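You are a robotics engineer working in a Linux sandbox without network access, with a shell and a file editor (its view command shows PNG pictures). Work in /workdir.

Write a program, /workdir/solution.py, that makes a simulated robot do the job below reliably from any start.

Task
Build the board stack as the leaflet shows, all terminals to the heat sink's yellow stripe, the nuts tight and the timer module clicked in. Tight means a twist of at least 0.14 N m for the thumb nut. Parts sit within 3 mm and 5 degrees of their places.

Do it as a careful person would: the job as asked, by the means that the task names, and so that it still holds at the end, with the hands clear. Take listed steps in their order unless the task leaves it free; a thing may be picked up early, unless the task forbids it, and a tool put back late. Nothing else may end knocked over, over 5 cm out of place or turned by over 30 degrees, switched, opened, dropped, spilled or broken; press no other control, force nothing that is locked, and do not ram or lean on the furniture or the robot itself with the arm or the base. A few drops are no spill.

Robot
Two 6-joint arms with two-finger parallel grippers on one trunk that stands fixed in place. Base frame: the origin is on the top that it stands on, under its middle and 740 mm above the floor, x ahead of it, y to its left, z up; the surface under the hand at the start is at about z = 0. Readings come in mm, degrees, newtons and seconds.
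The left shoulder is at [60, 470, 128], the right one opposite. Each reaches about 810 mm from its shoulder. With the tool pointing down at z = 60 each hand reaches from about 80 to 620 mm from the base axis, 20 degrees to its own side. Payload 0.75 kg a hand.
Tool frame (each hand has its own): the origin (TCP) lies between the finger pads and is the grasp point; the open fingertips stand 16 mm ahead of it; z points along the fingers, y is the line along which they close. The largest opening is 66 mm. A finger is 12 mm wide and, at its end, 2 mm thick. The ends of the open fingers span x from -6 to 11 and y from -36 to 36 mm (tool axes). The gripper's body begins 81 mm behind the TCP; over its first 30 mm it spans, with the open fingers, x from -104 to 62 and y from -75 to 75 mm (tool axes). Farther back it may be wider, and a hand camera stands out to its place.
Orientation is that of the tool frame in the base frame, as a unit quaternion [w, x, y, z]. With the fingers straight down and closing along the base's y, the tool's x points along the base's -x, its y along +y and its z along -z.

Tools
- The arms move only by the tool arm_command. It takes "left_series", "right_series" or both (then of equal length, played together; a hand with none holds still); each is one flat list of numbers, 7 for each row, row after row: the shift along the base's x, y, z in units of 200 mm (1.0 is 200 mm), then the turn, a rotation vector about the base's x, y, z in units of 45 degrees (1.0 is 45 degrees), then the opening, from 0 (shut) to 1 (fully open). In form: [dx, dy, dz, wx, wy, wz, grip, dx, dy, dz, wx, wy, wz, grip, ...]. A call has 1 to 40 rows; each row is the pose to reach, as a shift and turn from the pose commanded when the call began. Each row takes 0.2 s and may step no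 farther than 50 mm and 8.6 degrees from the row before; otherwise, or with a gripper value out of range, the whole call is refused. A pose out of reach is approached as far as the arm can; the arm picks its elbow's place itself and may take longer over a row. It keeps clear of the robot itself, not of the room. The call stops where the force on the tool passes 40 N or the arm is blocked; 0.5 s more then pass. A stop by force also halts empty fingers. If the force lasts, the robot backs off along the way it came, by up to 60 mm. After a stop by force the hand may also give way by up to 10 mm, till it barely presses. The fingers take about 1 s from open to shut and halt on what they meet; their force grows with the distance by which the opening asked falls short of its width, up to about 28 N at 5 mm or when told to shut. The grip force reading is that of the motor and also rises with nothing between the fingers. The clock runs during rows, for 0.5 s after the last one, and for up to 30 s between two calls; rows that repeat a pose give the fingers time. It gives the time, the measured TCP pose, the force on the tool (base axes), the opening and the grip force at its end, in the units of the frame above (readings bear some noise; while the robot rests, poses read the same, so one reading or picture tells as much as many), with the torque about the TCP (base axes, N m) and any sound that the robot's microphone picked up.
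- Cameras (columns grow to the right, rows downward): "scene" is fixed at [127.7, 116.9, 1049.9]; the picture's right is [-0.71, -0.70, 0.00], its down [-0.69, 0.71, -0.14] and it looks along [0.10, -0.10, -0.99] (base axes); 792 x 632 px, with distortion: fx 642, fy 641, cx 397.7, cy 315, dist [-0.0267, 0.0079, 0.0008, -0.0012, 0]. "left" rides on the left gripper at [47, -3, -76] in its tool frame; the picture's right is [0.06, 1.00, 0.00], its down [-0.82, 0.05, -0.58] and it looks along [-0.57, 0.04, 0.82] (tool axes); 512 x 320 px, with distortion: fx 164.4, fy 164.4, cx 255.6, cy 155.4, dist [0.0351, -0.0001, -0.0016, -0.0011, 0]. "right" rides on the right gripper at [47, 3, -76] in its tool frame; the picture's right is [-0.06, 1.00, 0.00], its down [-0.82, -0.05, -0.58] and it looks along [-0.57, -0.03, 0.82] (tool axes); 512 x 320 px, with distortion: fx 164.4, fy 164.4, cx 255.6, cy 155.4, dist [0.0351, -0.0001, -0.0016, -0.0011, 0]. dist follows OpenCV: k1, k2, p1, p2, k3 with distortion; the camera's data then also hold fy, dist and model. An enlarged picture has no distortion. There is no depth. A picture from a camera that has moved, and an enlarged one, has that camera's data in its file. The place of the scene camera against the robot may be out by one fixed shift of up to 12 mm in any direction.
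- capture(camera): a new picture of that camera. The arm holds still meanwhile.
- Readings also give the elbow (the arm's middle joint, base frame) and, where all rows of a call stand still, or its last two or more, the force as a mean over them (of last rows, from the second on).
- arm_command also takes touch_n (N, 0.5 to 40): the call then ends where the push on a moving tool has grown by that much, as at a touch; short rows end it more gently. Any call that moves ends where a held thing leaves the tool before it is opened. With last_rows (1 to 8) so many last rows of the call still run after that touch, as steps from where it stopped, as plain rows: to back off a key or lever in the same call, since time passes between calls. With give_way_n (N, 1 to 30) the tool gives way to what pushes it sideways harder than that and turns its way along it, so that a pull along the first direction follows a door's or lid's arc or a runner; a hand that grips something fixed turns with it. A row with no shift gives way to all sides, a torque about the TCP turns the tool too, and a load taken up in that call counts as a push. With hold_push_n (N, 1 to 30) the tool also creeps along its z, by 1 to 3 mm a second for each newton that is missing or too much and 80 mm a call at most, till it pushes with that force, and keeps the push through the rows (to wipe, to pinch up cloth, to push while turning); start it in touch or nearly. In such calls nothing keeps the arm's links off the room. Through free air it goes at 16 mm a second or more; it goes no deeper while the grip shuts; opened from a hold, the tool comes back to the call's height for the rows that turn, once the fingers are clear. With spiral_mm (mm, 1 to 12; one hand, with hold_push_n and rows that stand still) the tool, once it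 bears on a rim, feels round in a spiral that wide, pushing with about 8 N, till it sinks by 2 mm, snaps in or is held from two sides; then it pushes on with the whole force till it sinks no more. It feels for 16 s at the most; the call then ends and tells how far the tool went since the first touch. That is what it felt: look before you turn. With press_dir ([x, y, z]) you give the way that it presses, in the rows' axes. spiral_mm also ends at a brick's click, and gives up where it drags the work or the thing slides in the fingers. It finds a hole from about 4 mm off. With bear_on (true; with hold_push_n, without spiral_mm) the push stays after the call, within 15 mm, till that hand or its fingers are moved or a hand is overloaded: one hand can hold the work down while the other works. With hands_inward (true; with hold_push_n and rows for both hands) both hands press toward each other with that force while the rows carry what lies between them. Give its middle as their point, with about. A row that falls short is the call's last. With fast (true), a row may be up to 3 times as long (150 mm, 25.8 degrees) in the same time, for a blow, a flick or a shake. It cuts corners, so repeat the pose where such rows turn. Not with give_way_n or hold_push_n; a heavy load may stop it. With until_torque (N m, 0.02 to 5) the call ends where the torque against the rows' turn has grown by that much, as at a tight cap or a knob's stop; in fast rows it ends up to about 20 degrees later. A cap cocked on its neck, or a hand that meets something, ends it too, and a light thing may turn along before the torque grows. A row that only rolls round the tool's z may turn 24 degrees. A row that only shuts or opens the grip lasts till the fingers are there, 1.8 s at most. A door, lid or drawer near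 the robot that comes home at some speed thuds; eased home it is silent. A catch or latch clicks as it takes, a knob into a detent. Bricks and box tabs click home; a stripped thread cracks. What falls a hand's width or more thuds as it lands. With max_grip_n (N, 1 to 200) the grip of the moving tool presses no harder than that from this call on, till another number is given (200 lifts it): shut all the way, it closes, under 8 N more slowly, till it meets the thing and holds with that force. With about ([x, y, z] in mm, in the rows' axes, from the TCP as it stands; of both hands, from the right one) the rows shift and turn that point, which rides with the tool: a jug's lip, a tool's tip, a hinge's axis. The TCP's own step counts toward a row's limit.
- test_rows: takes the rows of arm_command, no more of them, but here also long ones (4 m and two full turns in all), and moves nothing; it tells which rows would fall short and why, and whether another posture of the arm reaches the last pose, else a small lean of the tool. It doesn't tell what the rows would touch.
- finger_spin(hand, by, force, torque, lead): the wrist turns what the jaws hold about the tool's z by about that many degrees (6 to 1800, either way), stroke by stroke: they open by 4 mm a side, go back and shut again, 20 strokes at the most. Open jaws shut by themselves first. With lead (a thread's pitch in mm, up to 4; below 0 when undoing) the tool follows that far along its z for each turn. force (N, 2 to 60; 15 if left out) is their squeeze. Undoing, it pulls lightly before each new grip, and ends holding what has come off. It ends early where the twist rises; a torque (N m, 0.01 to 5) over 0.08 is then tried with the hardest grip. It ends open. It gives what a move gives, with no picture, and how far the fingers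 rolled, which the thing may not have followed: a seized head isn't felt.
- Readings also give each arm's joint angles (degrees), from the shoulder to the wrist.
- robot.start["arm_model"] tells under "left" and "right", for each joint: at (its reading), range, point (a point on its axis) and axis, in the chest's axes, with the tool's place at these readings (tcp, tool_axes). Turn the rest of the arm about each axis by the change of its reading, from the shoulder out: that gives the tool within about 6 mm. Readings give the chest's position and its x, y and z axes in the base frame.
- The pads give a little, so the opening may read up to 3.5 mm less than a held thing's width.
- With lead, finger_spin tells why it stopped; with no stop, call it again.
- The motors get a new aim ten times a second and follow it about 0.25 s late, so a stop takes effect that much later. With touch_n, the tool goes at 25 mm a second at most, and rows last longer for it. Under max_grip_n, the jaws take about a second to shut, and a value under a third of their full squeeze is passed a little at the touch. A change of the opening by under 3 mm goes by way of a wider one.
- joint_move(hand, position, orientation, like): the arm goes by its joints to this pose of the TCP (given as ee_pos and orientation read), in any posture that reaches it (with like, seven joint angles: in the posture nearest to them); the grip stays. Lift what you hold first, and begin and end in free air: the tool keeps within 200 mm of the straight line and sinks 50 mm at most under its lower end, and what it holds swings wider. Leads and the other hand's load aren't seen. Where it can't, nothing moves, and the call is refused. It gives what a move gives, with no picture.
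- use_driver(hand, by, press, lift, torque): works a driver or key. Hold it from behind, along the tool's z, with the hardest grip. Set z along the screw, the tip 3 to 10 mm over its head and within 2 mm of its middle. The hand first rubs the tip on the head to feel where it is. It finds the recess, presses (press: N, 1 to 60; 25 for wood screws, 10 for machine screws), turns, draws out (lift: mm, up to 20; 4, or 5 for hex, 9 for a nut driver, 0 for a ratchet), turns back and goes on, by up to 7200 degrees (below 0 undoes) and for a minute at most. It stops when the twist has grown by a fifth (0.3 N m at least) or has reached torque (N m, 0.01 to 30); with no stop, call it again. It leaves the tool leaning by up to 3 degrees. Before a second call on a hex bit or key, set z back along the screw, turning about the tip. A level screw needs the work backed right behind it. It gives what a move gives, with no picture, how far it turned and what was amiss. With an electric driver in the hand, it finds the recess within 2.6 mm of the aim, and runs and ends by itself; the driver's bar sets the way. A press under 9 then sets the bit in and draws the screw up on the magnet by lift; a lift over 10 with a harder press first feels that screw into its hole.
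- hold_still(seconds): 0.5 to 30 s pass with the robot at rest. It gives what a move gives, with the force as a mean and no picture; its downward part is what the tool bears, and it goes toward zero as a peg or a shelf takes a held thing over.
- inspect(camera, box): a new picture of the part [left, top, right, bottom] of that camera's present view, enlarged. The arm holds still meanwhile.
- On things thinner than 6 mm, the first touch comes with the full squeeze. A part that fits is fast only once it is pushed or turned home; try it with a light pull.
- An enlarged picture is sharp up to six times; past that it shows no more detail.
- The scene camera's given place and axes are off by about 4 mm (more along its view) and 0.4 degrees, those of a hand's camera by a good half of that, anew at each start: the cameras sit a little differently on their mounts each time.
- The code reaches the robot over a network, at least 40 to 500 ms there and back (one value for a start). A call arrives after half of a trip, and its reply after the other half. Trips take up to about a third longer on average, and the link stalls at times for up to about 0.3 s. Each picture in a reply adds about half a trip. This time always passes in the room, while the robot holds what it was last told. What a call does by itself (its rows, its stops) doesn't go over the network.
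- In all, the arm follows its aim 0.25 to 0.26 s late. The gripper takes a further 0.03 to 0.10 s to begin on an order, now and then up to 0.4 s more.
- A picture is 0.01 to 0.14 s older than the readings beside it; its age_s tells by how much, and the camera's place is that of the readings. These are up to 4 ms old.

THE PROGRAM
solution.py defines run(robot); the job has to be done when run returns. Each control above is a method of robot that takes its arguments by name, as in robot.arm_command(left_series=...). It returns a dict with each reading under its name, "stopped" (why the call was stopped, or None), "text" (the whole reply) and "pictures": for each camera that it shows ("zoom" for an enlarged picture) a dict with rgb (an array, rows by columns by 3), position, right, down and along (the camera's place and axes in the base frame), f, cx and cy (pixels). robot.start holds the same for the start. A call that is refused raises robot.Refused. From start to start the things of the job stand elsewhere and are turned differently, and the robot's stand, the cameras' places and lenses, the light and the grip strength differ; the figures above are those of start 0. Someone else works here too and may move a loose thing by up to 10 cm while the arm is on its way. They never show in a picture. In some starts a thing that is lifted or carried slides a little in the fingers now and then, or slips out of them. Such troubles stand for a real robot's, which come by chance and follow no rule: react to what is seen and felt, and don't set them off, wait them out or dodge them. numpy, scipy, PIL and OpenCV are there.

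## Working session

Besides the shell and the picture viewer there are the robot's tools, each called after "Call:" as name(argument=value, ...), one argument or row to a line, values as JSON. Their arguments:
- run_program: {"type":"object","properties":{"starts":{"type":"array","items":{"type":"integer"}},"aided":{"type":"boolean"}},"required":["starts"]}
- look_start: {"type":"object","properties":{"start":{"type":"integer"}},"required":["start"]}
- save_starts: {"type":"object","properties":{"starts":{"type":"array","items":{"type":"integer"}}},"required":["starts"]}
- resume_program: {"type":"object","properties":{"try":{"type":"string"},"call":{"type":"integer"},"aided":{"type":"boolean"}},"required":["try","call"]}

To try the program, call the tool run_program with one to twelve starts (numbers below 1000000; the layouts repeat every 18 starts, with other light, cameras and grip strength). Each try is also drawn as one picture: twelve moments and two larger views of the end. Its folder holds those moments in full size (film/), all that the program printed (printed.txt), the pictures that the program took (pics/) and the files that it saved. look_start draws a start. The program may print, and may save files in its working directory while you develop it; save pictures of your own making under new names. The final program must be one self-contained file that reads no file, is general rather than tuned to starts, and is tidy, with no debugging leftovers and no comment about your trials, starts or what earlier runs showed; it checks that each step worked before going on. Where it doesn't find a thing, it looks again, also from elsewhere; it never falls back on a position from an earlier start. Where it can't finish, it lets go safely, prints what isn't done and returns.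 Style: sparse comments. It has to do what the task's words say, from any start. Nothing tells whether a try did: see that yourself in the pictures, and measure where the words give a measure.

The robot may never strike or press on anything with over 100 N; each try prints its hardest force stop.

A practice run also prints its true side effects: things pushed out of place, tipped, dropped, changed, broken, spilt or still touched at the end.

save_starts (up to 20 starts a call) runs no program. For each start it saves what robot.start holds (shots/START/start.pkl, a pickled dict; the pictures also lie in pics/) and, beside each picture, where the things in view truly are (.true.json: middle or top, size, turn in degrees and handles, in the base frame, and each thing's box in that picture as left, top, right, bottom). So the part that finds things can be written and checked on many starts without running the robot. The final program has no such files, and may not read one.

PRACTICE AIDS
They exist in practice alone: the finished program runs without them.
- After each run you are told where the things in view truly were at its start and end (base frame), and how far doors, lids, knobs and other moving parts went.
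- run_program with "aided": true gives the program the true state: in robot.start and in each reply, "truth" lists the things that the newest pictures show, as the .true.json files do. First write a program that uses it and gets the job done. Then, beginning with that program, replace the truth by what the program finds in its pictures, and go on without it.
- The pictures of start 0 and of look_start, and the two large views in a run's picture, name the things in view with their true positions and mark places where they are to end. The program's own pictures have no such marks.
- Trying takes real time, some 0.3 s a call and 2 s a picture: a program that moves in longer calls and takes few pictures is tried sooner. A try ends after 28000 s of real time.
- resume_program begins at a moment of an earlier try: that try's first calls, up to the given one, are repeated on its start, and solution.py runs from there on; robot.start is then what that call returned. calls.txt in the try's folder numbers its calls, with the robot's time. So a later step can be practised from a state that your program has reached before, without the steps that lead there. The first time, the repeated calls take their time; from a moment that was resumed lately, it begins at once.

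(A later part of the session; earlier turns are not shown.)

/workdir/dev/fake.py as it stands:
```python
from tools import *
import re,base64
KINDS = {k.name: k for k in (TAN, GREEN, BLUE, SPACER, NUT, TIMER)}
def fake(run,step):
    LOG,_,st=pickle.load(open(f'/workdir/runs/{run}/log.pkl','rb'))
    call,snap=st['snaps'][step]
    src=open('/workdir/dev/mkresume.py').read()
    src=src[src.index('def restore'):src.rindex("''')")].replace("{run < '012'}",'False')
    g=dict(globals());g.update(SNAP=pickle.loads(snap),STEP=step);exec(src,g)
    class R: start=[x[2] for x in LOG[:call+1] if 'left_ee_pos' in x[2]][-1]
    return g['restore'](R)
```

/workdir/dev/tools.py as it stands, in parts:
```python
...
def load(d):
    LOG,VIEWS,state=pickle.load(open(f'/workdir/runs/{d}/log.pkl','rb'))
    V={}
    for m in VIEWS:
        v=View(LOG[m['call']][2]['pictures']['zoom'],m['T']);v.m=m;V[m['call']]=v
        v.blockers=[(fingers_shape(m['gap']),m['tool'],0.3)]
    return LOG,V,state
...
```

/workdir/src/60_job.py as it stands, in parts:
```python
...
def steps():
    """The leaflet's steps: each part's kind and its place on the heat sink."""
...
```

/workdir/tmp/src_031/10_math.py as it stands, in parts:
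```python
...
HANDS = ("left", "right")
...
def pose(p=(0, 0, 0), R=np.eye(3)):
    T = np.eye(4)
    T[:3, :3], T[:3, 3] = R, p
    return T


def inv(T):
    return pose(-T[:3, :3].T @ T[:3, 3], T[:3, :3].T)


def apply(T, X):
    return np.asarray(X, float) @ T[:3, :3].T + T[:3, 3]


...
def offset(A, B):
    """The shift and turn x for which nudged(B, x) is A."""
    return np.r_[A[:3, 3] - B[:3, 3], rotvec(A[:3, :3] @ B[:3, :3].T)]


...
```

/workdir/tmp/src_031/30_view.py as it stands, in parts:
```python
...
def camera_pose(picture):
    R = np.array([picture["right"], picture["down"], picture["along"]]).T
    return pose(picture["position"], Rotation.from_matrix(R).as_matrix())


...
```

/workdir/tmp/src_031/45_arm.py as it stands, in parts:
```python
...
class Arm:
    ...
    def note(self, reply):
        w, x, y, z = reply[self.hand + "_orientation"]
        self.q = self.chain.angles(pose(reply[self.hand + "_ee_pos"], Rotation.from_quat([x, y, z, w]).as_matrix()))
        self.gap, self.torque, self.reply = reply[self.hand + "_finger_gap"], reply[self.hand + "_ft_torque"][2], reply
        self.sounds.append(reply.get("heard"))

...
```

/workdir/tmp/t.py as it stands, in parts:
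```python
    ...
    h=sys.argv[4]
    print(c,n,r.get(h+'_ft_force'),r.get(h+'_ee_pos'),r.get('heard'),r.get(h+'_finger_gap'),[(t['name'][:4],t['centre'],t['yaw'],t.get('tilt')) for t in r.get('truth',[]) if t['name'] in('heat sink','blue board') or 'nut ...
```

```bash
cd /workdir; cat > tmp/t2.py <<'E'
import sys; sys.path.insert(0,'/workdir/dev')
from fake import *
run=sys.argv[1];step=int(sys.argv[2])
LOG,VIEWS,st=pickle.load(open(f'/workdir/runs/{run}/log.pkl','rb'));M={m['call']:m for m in VIEWS};j=fake(run,step)
goal=apply(j.world.sink,list(steps())[step][1]);hp=None
for c in range(int(sys.argv[3]),int(sys.argv[4])):
    n,k,r=LOG[c]
    if c in M:
        a=j.arms[HANDS.index(M[c]['hand'])];a.q=M[c]['q'];hp=M[c]['held'][1][:3,3]
    else: a.note(r)
    t=[t['centre'] for t in r['truth'] if 'nut' in t['name'] and t['centre'][2]>95]
    print(c,n[:4],r.get('t'),(apply(a.T,hp)-goal).round(1),np.degrees(a.q).round(2),t[:1],r.get(a.hand+'_ft_force'))
E
python3 tmp/t2.py 032_start56 13 467 496 | sed 's/  */ /g'
```

```text
467 insp None [-3.9 0.9 47.6] [ 52.83 42.69 47.06 -1.03 89.06 -149.03] [[376.0, -71.0, 141.0]] None
468 arm_ 928.7 [-0.4 -0.7 17.5] [ 52.44 42.72 52.76 -1.2 82.82 -149.57] [[380.0, -71.0, 111.0]] [-3.1, -3.0, -1.3]
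469 arm_ 930.4 [0.6 0.3 7.3] [ 52.41 43.28 53.76 -1.2 81.26 -149.57] [[381.0, -70.0, 101.0]] [0.2, -0.1, 11.3]
470 insp None [0.9 2.5 7.1] [ 52.44 43.65 53.18 -0.97 81.37 -149.74] [[381.0, -70.0, 101.0]] None
471 arm_ 932.5 [-3.3 -1.4 42.5] [ 52.72 43.06 47.39 -1.27 89.14 -149.64] [[377.0, -72.0, 136.0]] [-0.1, 0.0, -3.4]
472 insp None [-3.2 0.4 42.4] [ 52.73 43.25 47.08 -1.06 89.07 -149.66] [[377.0, -72.0, 136.0]] None
473 insp None [-3.2 0.5 42.7] [ 52.74 43.25 47.02 -1.06 89.09 -149.66] [[377.0, -72.0, 137.0]] None
474 arm_ 935.9 [-0.9 -0.9 16.4] [ 52.54 42.92 52.62 -1.38 83.07 -149.57] [[379.0, -71.0, 110.0]] [-3.8, -3.8, -2.4]
475 arm_ 937.6 [ 0.2 -0. 7.3] [ 52.45 43.25 53.82 -1.29 81.31 -149.63] [[380.0, -70.0, 101.0]] [-0.9, 0.5, 12.3]
476 insp None [0.2 2.2 7.1] [ 52.5 43.46 53.49 -1.04 81.21 -149.77] [[380.0, -70.0, 101.0]] None
477 arm_ 939.6 [-3.9 -2.2 41.3] [ 52.74 42.9 47.89 -1.36 88.89 -149.61] [[377.0, -72.0, 135.0]] [0.6, 0.2, -2.7]
478 insp None [-3.5 -0.2 41.1] [ 52.72 43.14 47.52 -1.06 88.8 -149.7 ] [[377.0, -72.0, 135.0]] None
479 insp None [-3.6 -0.1 41.3] [ 52.73 43.14 47.47 -1.06 88.82 -149.7 ] [[377.0, -72.0, 135.0]] None
480 arm_ 943.1 [-0.4 -0.9 17.8] [ 52.54 43.04 52.13 -1.47 83.52 -149.57] [[380.0, -71.0, 112.0]] [-3.8, -5.7, -2.8]
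481 arm_ 944.8 [2.1 0.7 6.8] [ 52.44 43.58 53.33 -1.53 81.37 -149.61] [[382.0, -70.0, 101.0]] [1.6, 2.3, 14.3]
482 insp None [2.2 2.4 6.7] [ 52.43 43.65 53.24 -1.24 81.08 -149.76] [[382.0, -69.0, 101.0]] None
483 arm_ 949.2 [ 7.8 -4.2 2.3] [ 51.8 43.63 54.12 -2.69 80.86 159.85] [[387.0, -75.0, 96.0]] [4.2, 0.1, 6.8]
484 insp None [ 7.1 -2.8 2. ] [ 51.83 43.75 54.01 -2.39 80.79 160.25] [[387.0, -75.0, 96.0]] None
485 arm_ 950.7 [ 7.2 -3.2 13.2] [ 51.86 43.63 52.07 -2.51 83.11 160.46] [[387.0, -74.0, 107.0]] [-1.7, -2.9, -2.7]
486 arm_ 954.8 [ 7.3 -1.3 14.1] [ 51.9 43.48 52.17 -1.76 82.37 -159.11] [[388.0, -71.0, 108.0]] [1.3, 1.5, -0.9]
487 arm_ 956.3 [-3.3 -1.6 40.2] [ 52.73 43.44 47.24 -1.38 89.32 -149.51] [[377.0, -72.0, 134.0]] [1.2, 1.1, -4.0]
488 insp None [-3.3 0.4 40.5] [ 52.75 43.61 46.91 -1.12 89.24 -149.64] [[377.0, -72.0, 134.0]] None
489 insp None [-3.2 0.4 40.8] [ 52.75 43.58 46.9 -1.12 89.24 -149.65] [[377.0, -72.0, 135.0]] None
490 arm_ 959.5 [-0.5 -0.5 15.7] [ 52.63 41.68 54.95 -1.62 80.35 -149.51] [[379.0, -71.0, 109.0]] [-3.9, -5.3, -1.7]
491 arm_ 962.0 [-2. -0.9 12.8] [ 52.72 41.81 55.29 -1.57 80.3 -149.42] [[378.0, -71.0, 107.0]] [-2.6, -1.5, -2.3]
492 arm_ 963.5 [-0.8 -0.3 7.6] [ 52.73 41.35 57.11 -1.76 77.87 -149.35] [[379.0, -70.0, 101.0]] [1.2, 3.0, 12.1]
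493 insp None [-0.5 1.9 7.4] [ 52.72 41.63 56.67 -1.45 77.84 -149.55] [[379.0, -70.0, 101.0]] None
494 arm_ 968.2 [ 0.6 -1.6 5.8] [ 52.55 41.56 57.08 -2.51 78.28 160.65] [[380.0, -73.0, 99.0]] [-1.4, -2.0, 1.6]
495 insp None [ 0.2 -0.2 5.4] [ 52.56 41.68 56.97 -2.22 78.18 160.74] [[380.0, -73.0, 99.0]] None
```

```bash
cd /workdir; cat src/40_kin.py; cat > tmp/t3.py <<'E'
import sys; sys.path.insert(0,'/workdir/dev')
from tools import *
def rp(r,h):
    w,x,y,z=r[h+'_orientation'];return pose(r[h+'_ee_pos'],Rotation.from_quat([x,y,z,w]).as_matrix())
for d in sorted(glob.glob('/workdir/runs/032*')):
    LOG,VIEWS,st=pickle.load(open(d+'/log.pkl','rb'))
    for h in HANDS:
        m0=inv(rp(LOG[0][2],h))@camera_pose(LOG[0][2]['pictures'][h]);X=[]
        for c,(n,k,r) in enumerate(LOG):
            if n=='inspect' and k['camera']==h and h+'_ee_pos' in LOG[c-1][2]:
                X.append(offset(inv(rp(LOG[c-1][2],h))@camera_pose(r['pictures']['zoom'])@inv(m0),pose()))
        X=np.array(X);X[:,3:]*=57.3
        print(d[-2:],h[0],np.median(X,0),(1.48*np.median(np.abs(X-np.median(X,0)),0)))
print({k:v for k,v in LOG[0][2]['pictures']['left'].items() if k!='rgb'})
E
python3 tmp/t3.py | sed 's/  */ /g'
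```

```text
# ---------------------------------------------------------------- arms

class Chain:
    """An arm's kinematics. Its angles: azimuth, shoulder, elbow, forearm roll, wrist, tool roll."""

    def __init__(self, start, hand):
        model, moving = start["arm_model"][hand], [0, 1, 3, 4, 5, 6]
        chest = pose(start["chest position"], np.array(start["chest axes"]).T)
        point = apply(chest, model["point"])[moving]
        axis = np.array(model["axis"])[moving] @ chest[:3, :3].T
        tool = chest @ pose(model["tcp"], Rotation.from_matrix(np.array(model["tool_axes"]).T).as_matrix())
        self.shoulder = point[1]
        self.length = norm([point[2] - point[1], point[4] - point[2], tool[:3, 3] - point[4]], axis=1)
        q = self.angles(tool)
        side = np.cross(EZ, point[4] - point[1])
        sign = np.sign((axis * [EZ, side, side, point[4] - point[2], side, tool[:3, 2]]).sum(1))
        room = np.radians(np.array(model["range"]) - np.array(model["at"])[:, None])[moving]
        self.limits = np.sort(q[:, None] + sign[:, None] * room)

    def angles(self, T):
        a, b, c = self.length
        w = T[:3, 3] - c * T[:3, 2] - self.shoulder
        elbow = np.arccos(np.clip((w @ w - a * a - b * b) / (2 * a * b), -1, 1))
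        azimuth = np.arctan2(w[1], w[0])
        lift = np.arctan2(norm(w[:2]), w[2]) - np.arctan2(b * np.sin(elbow), a + b * np.cos(elbow))
        W = (rot(EZ * azimuth) @ rot(EY * (lift + elbow))).T @ T[:3, :3]
        return np.array([azimuth, lift, elbow, np.arctan2(W[1, 2], W[0, 2]),
                         np.arccos(np.clip(W[2, 2], -1, 1)), np.arctan2(W[2, 1], -W[2, 0])])

    def room(self, q):
        """The degrees left to the nearest end of a joint's range."""
        return np.degrees(np.minimum(q - self.limits[:, 0], self.limits[:, 1] - q).min())

    def tool(self, q):
        base = rot(EZ * q[0])
        elbow = self.shoulder + (base @ rot(EY * q[1]))[:, 2] * self.length[0]
        R = base @ rot(EY * (q[1] + q[2]))
        wrist = elbow + R[:, 2] * self.length[1]
        R = R @ rot(EZ * q[3]) @ rot(EY * q[4]) @ rot(EZ * q[5])
        return pose(wrist + R[:, 2] * self.length[2], R)


48 l [ 0.7 0.42 -0.14 -0.04 0.12 0.04] [0.66 0.4 0.19 0.04 0.05 0.03]
48 r [-0.24 -0.74 0.1 0.02 -0.01 -0.01] [0.42 0.41 0.21 0.06 0.05 0.05]
50 l [-0.03 0.68 -0.02 -0.05 -0.04 0.03] [0.57 0.57 0.28 0.05 0.07 0.06]
50 r [ 0.62 -0.09 0.32 -0.02 -0. -0.08] [0.37 0.47 0.24 0.06 0.08 0.05]
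51 l [-0.23 0.72 -0.2 -0.12 -0.12 -0.07] [0.61 0.49 0.2 0.1 0.15 0.07]
51 r [ 0.56 -0. 0.24 -0.01 0.05 -0.06] [0.54 0.48 0.23 0.08 0.11 0.06]
52 l [ 0.23 -0.64 -0.2 -0.01 0.05 -0.01] [0.53 0.64 0.16 0.06 0.05 0.06]
52 r [-0.81 0.06 0.11 -0.04 -0.04 -0.04] [0.59 0.63 0.17 0.06 0.05 0.06]
53 l [-0.4 0.05 0.19 0.05 0.09 -0.04] [0.3 0.42 0.16 0.07 0.07 0.05]
53 r [-0.07 0.48 -0.24 -0.03 0.06 -0.04] [0.41 0.38 0.2 0.06 0.05 0.04]
54 l [-0.58 -0.24 -0.33 0.03 0.02 -0.02] [0.44 0.5 0.23 0.06 0.05 0.05]
54 r [ 0.13 0.8 -0.1 0.07 0.14 -0.03] [0.31 0.35 0.25 0.06 0.05 0.04]
55 l [ 0.25 -0.4 0.38 -0.03 0.03 0.04] [0.45 0.46 0.19 0.07 0.07 0.05]
55 r [-0.71 0.47 0.39 0.06 0.1 -0. ] [0.26 0.24 0.29 0.05 0.07 0.04]
56 l [ 0.12 -1.22 -0.09 0.1 -0.12 0.04] [0.68 0.82 0.27 0.11 0.15 0.05]
56 r [ 0.35 -0.84 0.36 0.18 0.01 -0.07] [1.1 0.93 0.3 0.16 0.15 0.06]
57 l [-0.12 0.14 -0.22 0.05 -0.06 -0.05] [0.38 0.47 0.28 0.07 0.06 0.04]
57 r [ 0.08 0.52 -0.09 0.1 0.11 -0.05] [0.4 0.3 0.25 0.06 0.08 0.05]
58 l [ 0.19 1.14 0.08 -0.16 0.02 0.13] [0.5 0.42 0.23 0.09 0.06 0.06]
58 r [ 0.74 0.16 0.24 0.03 0.02 -0.03] [0.4 0.24 0.2 0.09 0.07 0.06]
59 l [ 0.07 0.27 -0.22 0.12 -0.05 0.04] [0.29 0.26 0.16 0.07 0.09 0.05]
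59 r [ 0.4 -0.03 -0.18 0.08 -0.16 -0.02] [0.24 0.27 0.19 0.07 0.09 0.05]
60 l [ 0.11 -0.66 -0.12 0.06 0.02 0.05] [0.62 0.58 0.17 0.06 0.05 0.05]
60 r [-0.74 0.09 0.44 -0.02 0.01 0.01] [0.6 0.22 0.22 0.06 0.05 0.04]
{'position': array([298.8, 76. , 295.6]), 'right': array([-0.06, 1. , 0.01]), 'down': array([0.82, 0.04, 0.57]), 'along': array([ 0.57, 0.04, -0.82]), 'f': 164.4, 'cx': 255.6, 'cy': 155.4, 'fy': 164.4, 'dist': array([ 0.04, -0. , -0. , -0. , 0. ]), 'model': 'radial', 'age_s': 0.039}
```

```bash
cd /workdir && cp -r src tmp/src_032 && wc -l src/* && cat src/10_math.py src/40_kin.py src/45_arm.py
```

```text
   108 src/10_math.py
    98 src/20_shape.py
   219 src/25_parts.py
   143 src/30_view.py
   328 src/35_spot.py
    42 src/40_kin.py
   335 src/45_arm.py
   302 src/50_world.py
   572 src/60_job.py
  2147 total
"""Builds the board stack: three boards, eight spacers, four thumb nuts and the timer module.

Lengths are in mm. A pose is a 4x4 matrix. Parts are located by fitting their edges in the
hand cameras' pictures; the same fits calibrate the arms as the job goes on.
"""
import contextlib
import functools
import itertools

import cv2
import numpy as np
from scipy.spatial import ConvexHull
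from scipy.spatial.transform import Rotation

HANDS = ("left", "right")
SIDE = {"left": 1, "right": -1}
EX, EY, EZ = np.eye(3)
norm = np.linalg.norm


class Trouble(Exception):
    """A step did not work; it may at another try."""


class Mistake(Trouble):
    """A part is not where it was thought to be."""


class Slip(Trouble):
    """A part has left the fingers."""

    def __init__(self, kind):
        super().__init__(f"the {kind.name} has fallen")
        self.kind = kind


class Lost(Exception):
    """The job cannot go on."""


# ---------------------------------------------------------------- geometry

def unit(v):
    v = np.asarray(v, float)
    return v / (norm(v, axis=-1, keepdims=True) + 1e-12)


def rot(v):
    return cv2.Rodrigues(np.asarray(v, float))[0]


def rotvec(R):
    return Rotation.from_matrix(R).as_rotvec()


def turn(axis, degrees):
    return rot(np.asarray(axis) * np.radians(degrees))


def swing(a, b):
    """The least rotation that takes direction a to direction b."""
    c = np.cross(a, b)
    return rot(unit(c) * np.arctan2(norm(c), np.dot(a, b)))


def angle(a, b):
    return np.degrees(np.arccos(np.clip(unit(a) @ unit(b), -1, 1)))


def heading(v):
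    return np.degrees(np.arctan2(v[1], v[0]))


def pose(p=(0, 0, 0), R=np.eye(3)):
    T = np.eye(4)
    T[:3, :3], T[:3, 3] = R, p
    return T


def inv(T):
    return pose(-T[:3, :3].T @ T[:3, 3], T[:3, :3].T)


def apply(T, X):
    return np.asarray(X, float) @ T[:3, :3].T + T[:3, 3]


def shifted(T, d):
    return pose(T[:3, 3] + d, T[:3, :3])


def nudged(T, x):
    return pose(T[:3, 3] + x[:3], rot(x[3:]) @ T[:3, :3])


def offset(A, B):
    """The shift and turn x for which nudged(B, x) is A."""
    return np.r_[A[:3, 3] - B[:3, 3], rotvec(A[:3, :3] @ B[:3, :3].T)]


def around(p, reach):
    """The corners of a box that reaches so far from p."""
    return np.asarray(p) + np.array(list(itertools.product((-1, 1), repeat=3))) * reach


DOWN = np.diag([-1.0, 1.0, -1.0])


# ---------------------------------------------------------------- arms

class Chain:
    """An arm's kinematics. Its angles: azimuth, shoulder, elbow, forearm roll, wrist, tool roll."""

    def __init__(self, start, hand):
        model, moving = start["arm_model"][hand], [0, 1, 3, 4, 5, 6]
        chest = pose(start["chest position"], np.array(start["chest axes"]).T)
        point = apply(chest, model["point"])[moving]
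        axis = np.array(model["axis"])[moving] @ chest[:3, :3].T
        tool = chest @ pose(model["tcp"], Rotation.from_matrix(np.array(model["tool_axes"]).T).as_matrix())
        self.shoulder = point[1]
        self.length = norm([point[2] - point[1], point[4] - point[2], tool[:3, 3] - point[4]], axis=1)
        q = self.angles(tool)
        side = np.cross(EZ, point[4] - point[1])
        sign = np.sign((axis * [EZ, side, side, point[4] - point[2], side, tool[:3, 2]]).sum(1))
        room = np.radians(np.array(model["range"]) - np.array(model["at"])[:, None])[moving]
        self.limits = np.sort(q[:, None] + sign[:, None] * room)

    def angles(self, T):
        a, b, c = self.length
        w = T[:3, 3] - c * T[:3, 2] - self.shoulder
        elbow = np.arccos(np.clip((w @ w - a * a - b * b) / (2 * a * b), -1, 1))
        azimuth = np.arctan2(w[1], w[0])
        lift = np.arctan2(norm(w[:2]), w[2]) - np.arctan2(b * np.sin(elbow), a + b * np.cos(elbow))
        W = (rot(EZ * azimuth) @ rot(EY * (lift + elbow))).T @ T[:3, :3]
        return np.array([azimuth, lift, elbow, np.arctan2(W[1, 2], W[0, 2]),
                         np.arccos(np.clip(W[2, 2], -1, 1)), np.arctan2(W[2, 1], -W[2, 0])])

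    def room(self, q):
        """The degrees left to the nearest end of a joint's range."""
        return np.degrees(np.minimum(q - self.limits[:, 0], self.limits[:, 1] - q).min())

    def tool(self, q):
        base = rot(EZ * q[0])
        elbow = self.shoulder + (base @ rot(EY * q[1]))[:, 2] * self.length[0]
        R = base @ rot(EY * (q[1] + q[2]))
        wrist = elbow + R[:, 2] * self.length[1]
        R = R @ rot(EZ * q[3]) @ rot(EY * q[4]) @ rot(EZ * q[5])
        return pose(wrist + R[:, 2] * self.length[2], R)


class Calibration:
    """Where the tool truly is at given joint readings: an offset at each joint, one at the
    arm's stand and one at the tool, learnt from sightings of the heat sink."""

    SPREAD = np.r_[np.radians([1, 0.5, 0.5, 3, 3, 2]), 14, 14, 3, np.radians([0.5] * 3), 1, 1, 2, np.radians([0.5] * 3)]
    NOISE = np.r_[[0.3] * 3, np.radians([0.1] * 3)]

    def __init__(self, chain):
        self.chain, self.x, self.sightings = chain, np.zeros(18), []
        self.stand, self.tip = self.ends(self.x)

    def ends(self, x):
        return nudged(pose(self.chain.shoulder), x[6:12]) @ pose(-self.chain.shoulder), nudged(pose(), x[12:])

    def tool(self, q, x=None):
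        stand, tip = (self.stand, self.tip) if x is None else self.ends(x)
        return stand @ self.chain.tool(q + (self.x if x is None else x)[:6]) @ tip

    def angles(self, T):
        return self.chain.angles(inv(self.stand) @ T @ inv(self.tip)) - self.x[:6]

    def learn(self, q, fit, sink):
        believed = self.tool(q)
        lever = np.eye(6)
        lever[:3, 3:] = np.cross(np.eye(3), believed[:3, 3] - fit.T[:3, 3]).T
        weight = np.linalg.inv(lever @ np.linalg.solve(fit.info, lever.T) + np.diag(self.NOISE ** 2))
        slope = np.array([offset(self.tool(q, self.x + d), believed) for d in np.diag(self.SPREAD) / 100]).T * 100
        self.sightings.append((q, sink @ inv(fit.T) @ believed, slope, weight))
        for step in range(3):
            A, b = np.eye(18), -self.x / self.SPREAD
            for at, T, J, W in self.sightings:
                miss = offset(T, self.tool(at))
                W = W / (1 + miss @ W @ miss / 40 * (step > 0))
                A, b = A + J.T @ W @ J, b + J.T @ W @ miss
            self.x = self.x + np.linalg.solve(A, b) * self.SPREAD
            self.stand, self.tip = self.ends(self.x)


class Arm:
    """One arm with its camera. Poses are true ones; the joints' sag and friction are allowed for."""

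    FRICTION = np.radians([0.22, 1.2, 0.6, 0.25, 0.35, 0.3])
    SHAKE = np.outer(np.linspace(2.0, 0.6, 8) * (-1) ** np.arange(1, 9), FRICTION * [1, 1, -1, 1, 1, 1])

    def __init__(self, robot, hand):
        self.robot, self.hand = robot, hand
        self.chain = Chain(robot.start, hand)
        self.model = Calibration(self.chain)
        self.opening, self.held, self.table, self.sounds = FULL_OPENING, None, None, []
        self.note(robot.start)
        self.sent = self.command(self.q)
        self.stated_mount = self.mount = inv(self.chain.tool(self.q)) @ camera_pose(robot.start["pictures"][hand])
        self.lens = straightened(robot.start["pictures"][hand])
        self.slack, self.unsure = 0.75 * self.FRICTION, 0.6

    @property
    def T(self):
        return self.model.tool(self.q)

    def note(self, reply):
        w, x, y, z = reply[self.hand + "_orientation"]
        self.q = self.chain.angles(pose(reply[self.hand + "_ee_pos"], Rotation.from_quat([x, y, z, w]).as_matrix()))
        self.gap, self.torque, self.reply = reply[self.hand + "_finger_gap"], reply[self.hand + "_ft_torque"][2], reply
        self.sounds.append(reply.get("heard"))

    def zone_gap(self, X):
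        """How far the points lie outside the zone round this arm's stand, which the robot keeps clear."""
        core = np.abs(X - self.chain.shoulder * (1, 1, 0)) - (21, 21, 52)
        return norm(np.maximum(core, 0), axis=-1) - 93

    def zone_room(self, T):
        if self.zone_gap(T[:3, 3]) > 200:
            return 99
        balls = gripper_balls(FULL_OPENING)[2:]
        return (self.zone_gap(apply(self.chain.tool(self.model.angles(T)), balls[:, :3])) - balls[:, 3]).min()

    def strain(self, T):
        """How awkward the pose is for the arm; infinite out of reach."""
        q = self.model.angles(T)
        _, _, elbow, twist, wrist, roll = np.degrees(q)
        if self.chain.room(q) < 6 or abs(roll) > 163 or elbow < 22 or wrist < 15 or abs(twist) > 100:
            return np.inf
        excess = np.array([(58 - elbow) / 12, (40 - wrist) / 12, (wrist - 102) / 12, abs(twist) / 70,
                           (18 - self.zone_room(T)) / 4.5])
        return np.square(np.maximum(excess, 0)).sum()

    def within_reach(self, T):
        """T, drawn towards the shoulder where the arm would be stretched, or away where it would be cramped."""
        inward = unit((self.chain.shoulder - T[:3, 3]) * (1, 1, 0))
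        for _ in range(60):
            _, _, elbow, _, wrist, _ = np.degrees(self.model.angles(T))
            if elbow < 32:
                T = shifted(T, 4 * inward)
            elif self.zone_room(T) < 10:
                T = shifted(T, -4 * inward)
            elif wrist > 120:
                T = shifted(T, -4 * inward - 2 * EZ)
            else:
                break
        return T

    def command(self, q):
        """The pose to ask for, so that the arm sags to these angles."""
        upper, fore = np.sin([q[1], q[1] + q[2]]) * (1.27 if self.held and self.held.kind.is_board else 1)
        return self.chain.tool(q - np.radians([0, 0.37 * upper + 0.85 * fore, 0.55 * fore, 0, 0, 0]))

    def play(self, qs, opening=None, **options):
        """Sends the joint angles as rows; tells why the call stopped, if it did."""
        openings = np.broadcast_to(self.opening if opening is None else opening, len(qs))
        rows, last = [], np.zeros(6)
        for q, gap in zip(qs, openings):
            x = offset(self.command(q), self.sent)
            if norm(x[3:] - last[3:]) > np.pi:
                x[3:] -= 2 * np.pi * unit(x[3:])
            parts = max(norm(x[:3] - last[:3]) / 49, norm(x[3:] - last[3:]) / 0.148) / (3 if options.get("fast") else 1)
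            rows += [np.r_[row, gap] for row in np.linspace(last, x, int(parts) + 2)[1:]]
            last = x
        if len(rows) > 40:
            raise Trouble("the arm is too far from where it should be")
        return self.send(rows, **options)

    def send(self, rows, **options):
        series = np.array(rows) / [*[200] * 3, *[np.pi / 4] * 3, FULL_OPENING]
        self.note(self.robot.arm_command(**{self.hand + "_series": series.ravel().tolist()}, **options))
        self.opening = rows[-1][6]
        self.sent = nudged(self.sent, rows[-1][:6])
        stopped = self.reply["stopped"] or next((key for key in self.reply if "out of reach" in key), None)
        if stopped or "hold_push_n" in options:
            self.sent, self.unsure = self.command(self.q), 1.5
        if self.held and (self.gap < min(self.held.kind.widths) - 6 or "left the tool" in str(stopped)):
            part, self.held = self.held, None
            raise Slip(part.kind)
        return stopped

    def anchor(self, expected):
        """Corrects the pose believed to be commanded, as the joints rest off the expected angles."""
        trust = 1 if np.abs(self.q - expected).max() > np.radians(2.5) else self.unsure / (1 + self.unsure)
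        self.sent = self.chain.tool(self.chain.angles(self.sent) + trust * (self.q - expected))
        self.unsure = trust + 0.015

    def arrive(self, goal):
        """After a stop, the next move through free air tells roughly what pose is commanded."""
        if self.unsure > 1:
            off = self.q - self.model.angles(goal)
            self.sent = self.chain.tool(self.chain.angles(self.sent) + off - np.clip(off, -self.FRICTION / 2, self.FRICTION / 2))
            self.unsure = 1

    def leading(self, qs):
        """The angles moved ahead, each joint's way, by the play that friction gives it."""
        steps = np.diff([self.q, *qs], axis=0)
        lead, out = np.zeros(6), []
        for q, step in zip(qs, steps):
            lead = np.clip(lead + step / np.radians(0.06), -1, 1)
            out.append(q + lead * self.slack)
        return out

    def line(self, goal, step):
        x = offset(goal, self.T)
        n = int(max(norm(x[:3]), 200 * norm(x[3:])) / step) + 1
        return [self.model.angles(nudged(self.T, x * k)) for k in np.linspace(0, 1, min(n, 30) + 1)[1:]]

    def glide(self, goal, step=15, opening=None, **options):
        """Goes straight to goal, by step mm a row."""
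        qs = self.leading(self.line(goal, step))
        return self.play([*qs, qs[-1]], opening, **options)

    def descend(self, goal):
        """Glides down through free air from a settled pose, and learns the joints' play from where it ends."""
        q = self.model.angles(goal)
        way = np.sign(q - self.q) * (np.abs(q - self.q) > np.radians(0.4))
        self.glide(goal, 8)
        self.slack = np.clip(self.slack - 0.2 * way * (self.q - q), 0.3 * self.FRICTION, 1.3 * self.FRICTION)

    def settle(self, goal, miss=lambda: 0, tries=4):
        """Shakes the friction out of the joints till the tool rests at goal, with miss() under 1."""
        q = self.model.angles(goal)
        for _ in range(tries):
            if self.play([*self.line(goal, 30)[:-1], *(q + self.SHAKE), q]):
                raise Trouble("the arm was stopped on its way")
            self.anchor(q)
            if miss() < 1:
                break
            self.unsure += 0.1

    def miss(self, goal, within, axes=None):
        """How far the tool is from goal, as a share of what is allowed along each of its axes."""
        return norm(offset(self.T, goal)[:3] @ (goal[:3, :3] if axes is None else axes) / within)

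    def reach(self, goal, within):
        """Settles at goal unless the tool is near enough; tells the miss."""
        if self.miss(goal, within) > 1:
            self.settle(goal, lambda: self.miss(goal, within))
        return self.miss(goal, within)

    def line_up(self, goal, within):
        """Settles at goal before a descent, which will not mend a miss across the arm's plane."""
        self.settle(goal, lambda: self.miss(goal, (4, within, 10), rot(EZ * self.q[0])))

    def grip(self, opening):
        self.send([np.r_[np.zeros(6), opening]])

    def bear_down(self, push, rows, **options):
        self.send([np.r_[np.zeros(6), self.opening]] * rows, hold_push_n=push, **options)

    def seek(self, push, width):
        """Bears down and feels round for the way in, then pushes on till the part sinks no more."""
        self.bear_down(push, 5, spiral_mm=width, press_dir=[0, 0, -1])

    def spin(self, by):
        """Turns the held part about the line from the wrist through it."""
        hand = self.chain.length[2] * self.sent[:3, 2]
        axis = unit(hand + self.sent[:3, :3] @ apply(self.model.tip, self.held.p))
        self.send([np.r_[turn(axis, a) @ hand - hand, axis * np.radians(a), self.opening]
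                   for a in np.linspace(0, by, int(abs(by) / 20) + 2)[1:]], fast=True)

    def wait(self, seconds):
        self.note(self.robot.hold_still(seconds=seconds))

    def bend(self):
        """Gets a straight elbow bent the right way, which rows cannot be relied on to do."""
        change = np.array([0, -32, 50, 0, -18, 0])
        for attempt in range(12):
            if self.q[2] > np.radians(14):
                return
            if attempt:
                self.play([self.q], fast=True)
            goal = self.command(self.q + np.radians(change))
            like = self.reply[self.hand + "_joint angles"] + np.insert(change, 2, 0)
            quaternion = np.roll(Rotation.from_matrix(goal[:3, :3]).as_quat(), 1)
            self.note(self.robot.joint_move(hand=self.hand, position=goal[:3, 3].tolist(),
                                            orientation=quaternion.tolist(), like=like.tolist()))
            self.sent, self.unsure = goal, 0.6
        raise Trouble("the elbow will not bend")

    def blockers(self):
        hidden = [(fingers_shape(self.gap), self.T, 0.3)]
        return hidden + ([(self.held.kind.shape, self.T @ self.held.T, 2)] if self.held else [])

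    def look(self, points, blockers=()):
        """An enlarged view that takes in the points."""
        uv = View.pixels(self.lens, self.T @ self.mount, points)
        size = np.array(self.lens["rgb"].shape[1::-1])
        low, high = np.clip(uv.min(0), 0, size), np.clip(uv.max(0), 0, size)
        span = size * np.clip(((high - low) / size).max(), 1 / 6, 1)
        corner = np.clip((low + high - span) / 2, 0, size - span)
        reply = self.robot.inspect(camera=self.hand, box=[int(v) for v in (*corner, *(corner + span))])
        picture = reply["pictures"]["zoom"]
        self.sounds.append(reply.get("heard"))
        self.q = self.chain.angles(camera_pose(picture) @ inv(self.stated_mount))
        return View(picture, self.T @ self.mount, [*self.blockers(), *blockers])

    def find_fingers(self):
        """Corrects the camera's place on the hand by where it sees the fingertips."""
        shape = fingertips_shape(self.gap)
        view = self.look(apply(self.T, around(FINGERTIP, (12, self.gap / 2 + 16, 8))))
        view.blockers = []
        starts = [view.slide(shape, shifted(self.T, d * view.T[:3, 2]), 7) for d in (0, -4, 4, -8, 8, -12, 12)]
        fits = [Fit([view], shape, self.T, (8, 8, 8, 0.02, 0.02, 1), 2, T, view.T[:3, :3]) for T in starts]
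        fit = max(fits, key=lambda f: f.share)
        if fit.share > 0.65:
            self.mount = inv(fit.T) @ view.T
        return fit.share > 0.8


class Wrench:
    """The fingers round a thumb nut, turning about its stud in strokes that keep off the board's fittings."""

    REACH, LOOSE, LIGHT, FIRM = 45, 26.0, 17.5, 13.0

    def __init__(self, arm, seat, flip):
        self.arm, self.axis = arm, seat @ pose(4 * EZ, turn(EZ, flip) @ DOWN)
        # The tool leans so that the wrist lies on the stud's axis: shoulder and elbow then stand still.
        pads, wrist = np.array([3.2, 0, 13]), apply(inv(arm.model.tip), -arm.chain.length[2] * EZ)
        self.hold = pose(R=swing(unit(pads - wrist), EZ)) @ pose(-pads)

    def at(self, degrees):
        return self.axis @ pose(R=turn(EZ, degrees)) @ self.hold

    def sweep(self, plan, **options):
        """Goes by rows of angle and opening; tells why the call stopped, if it did."""
        angles, openings = zip(*plan)
        stopped = self.arm.play([self.arm.model.angles(self.at(a)) for a in angles], openings, fast=True, **options)
        if self.arm.gap < min(openings[-1], self.LIGHT) + 0.7:
            raise Trouble("the fingers lost the thumb nut")
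        return stopped

    def engage(self):
        self.arm.settle(shifted(self.at(self.REACH), 20 * EZ))
        self.arm.descend(self.at(self.REACH))
        self.arm.settle(self.at(self.REACH))

    def recentre(self):
        """Sets the fingers anew if they have wandered; tells the angle at which they stand."""
        now = np.clip(heading((inv(self.axis) @ self.arm.T)[:3, 0]), -self.REACH, self.REACH)
        if self.arm.miss(self.at(now), (2.4, 2.4, 3)) > 1:
            self.arm.grip(self.LOOSE + 4)
            self.arm.reach(self.at(now), (1.3, 1.3, 2.2))
        return now

    def run_down(self, turns):
        """Spins the nut with a light grip, stopping well short of so many turns."""
        back = np.linspace(self.REACH, -self.REACH, 5)
        for _ in range(int((turns - 1.2) / 0.9)):
            self.recentre()
            if self.sweep(4 * ([(a, self.LOOSE) for a in back] + [(a, self.LIGHT) for a in -back])):
                break

    def take_hold(self, degrees, opening):
        self.sweep([(a, self.LOOSE) for a in np.linspace(self.recentre(), degrees, 5)[[0, 0, 1, 2, 3, 4]]] + [(degrees, opening)])

    def twist(self):
        """Turns the nut with the firmest grip; gives the twist that it took, less the wrist's friction."""
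        self.take_hold(-36, 0)
        readings = [0]
        for a in range(-32, 29, 4):
            self.sweep([(a, 0)])
            readings.append(self.arm.torque)
            taken = np.mean(sorted(readings)[-2:]) - 0.03
            if taken > 1.7 * TIGHT or self.arm.miss(self.at(a), (3.5, 3.5, 5)) > 1:
                break
        return taken

    def make_tight(self):
        twists = 0
        for _ in range(24):
            self.take_hold(-self.REACH, self.FIRM)
            stroke = [(a, self.FIRM) for a in np.linspace(-self.REACH, self.REACH, 7)[1:]]
            if self.sweep(stroke, until_torque=0.09) or self.arm.torque > 0.12:
                if self.twist() > TIGHT:
                    return True
                twists += 1
                if twists == 6:
                    break
        return False
```

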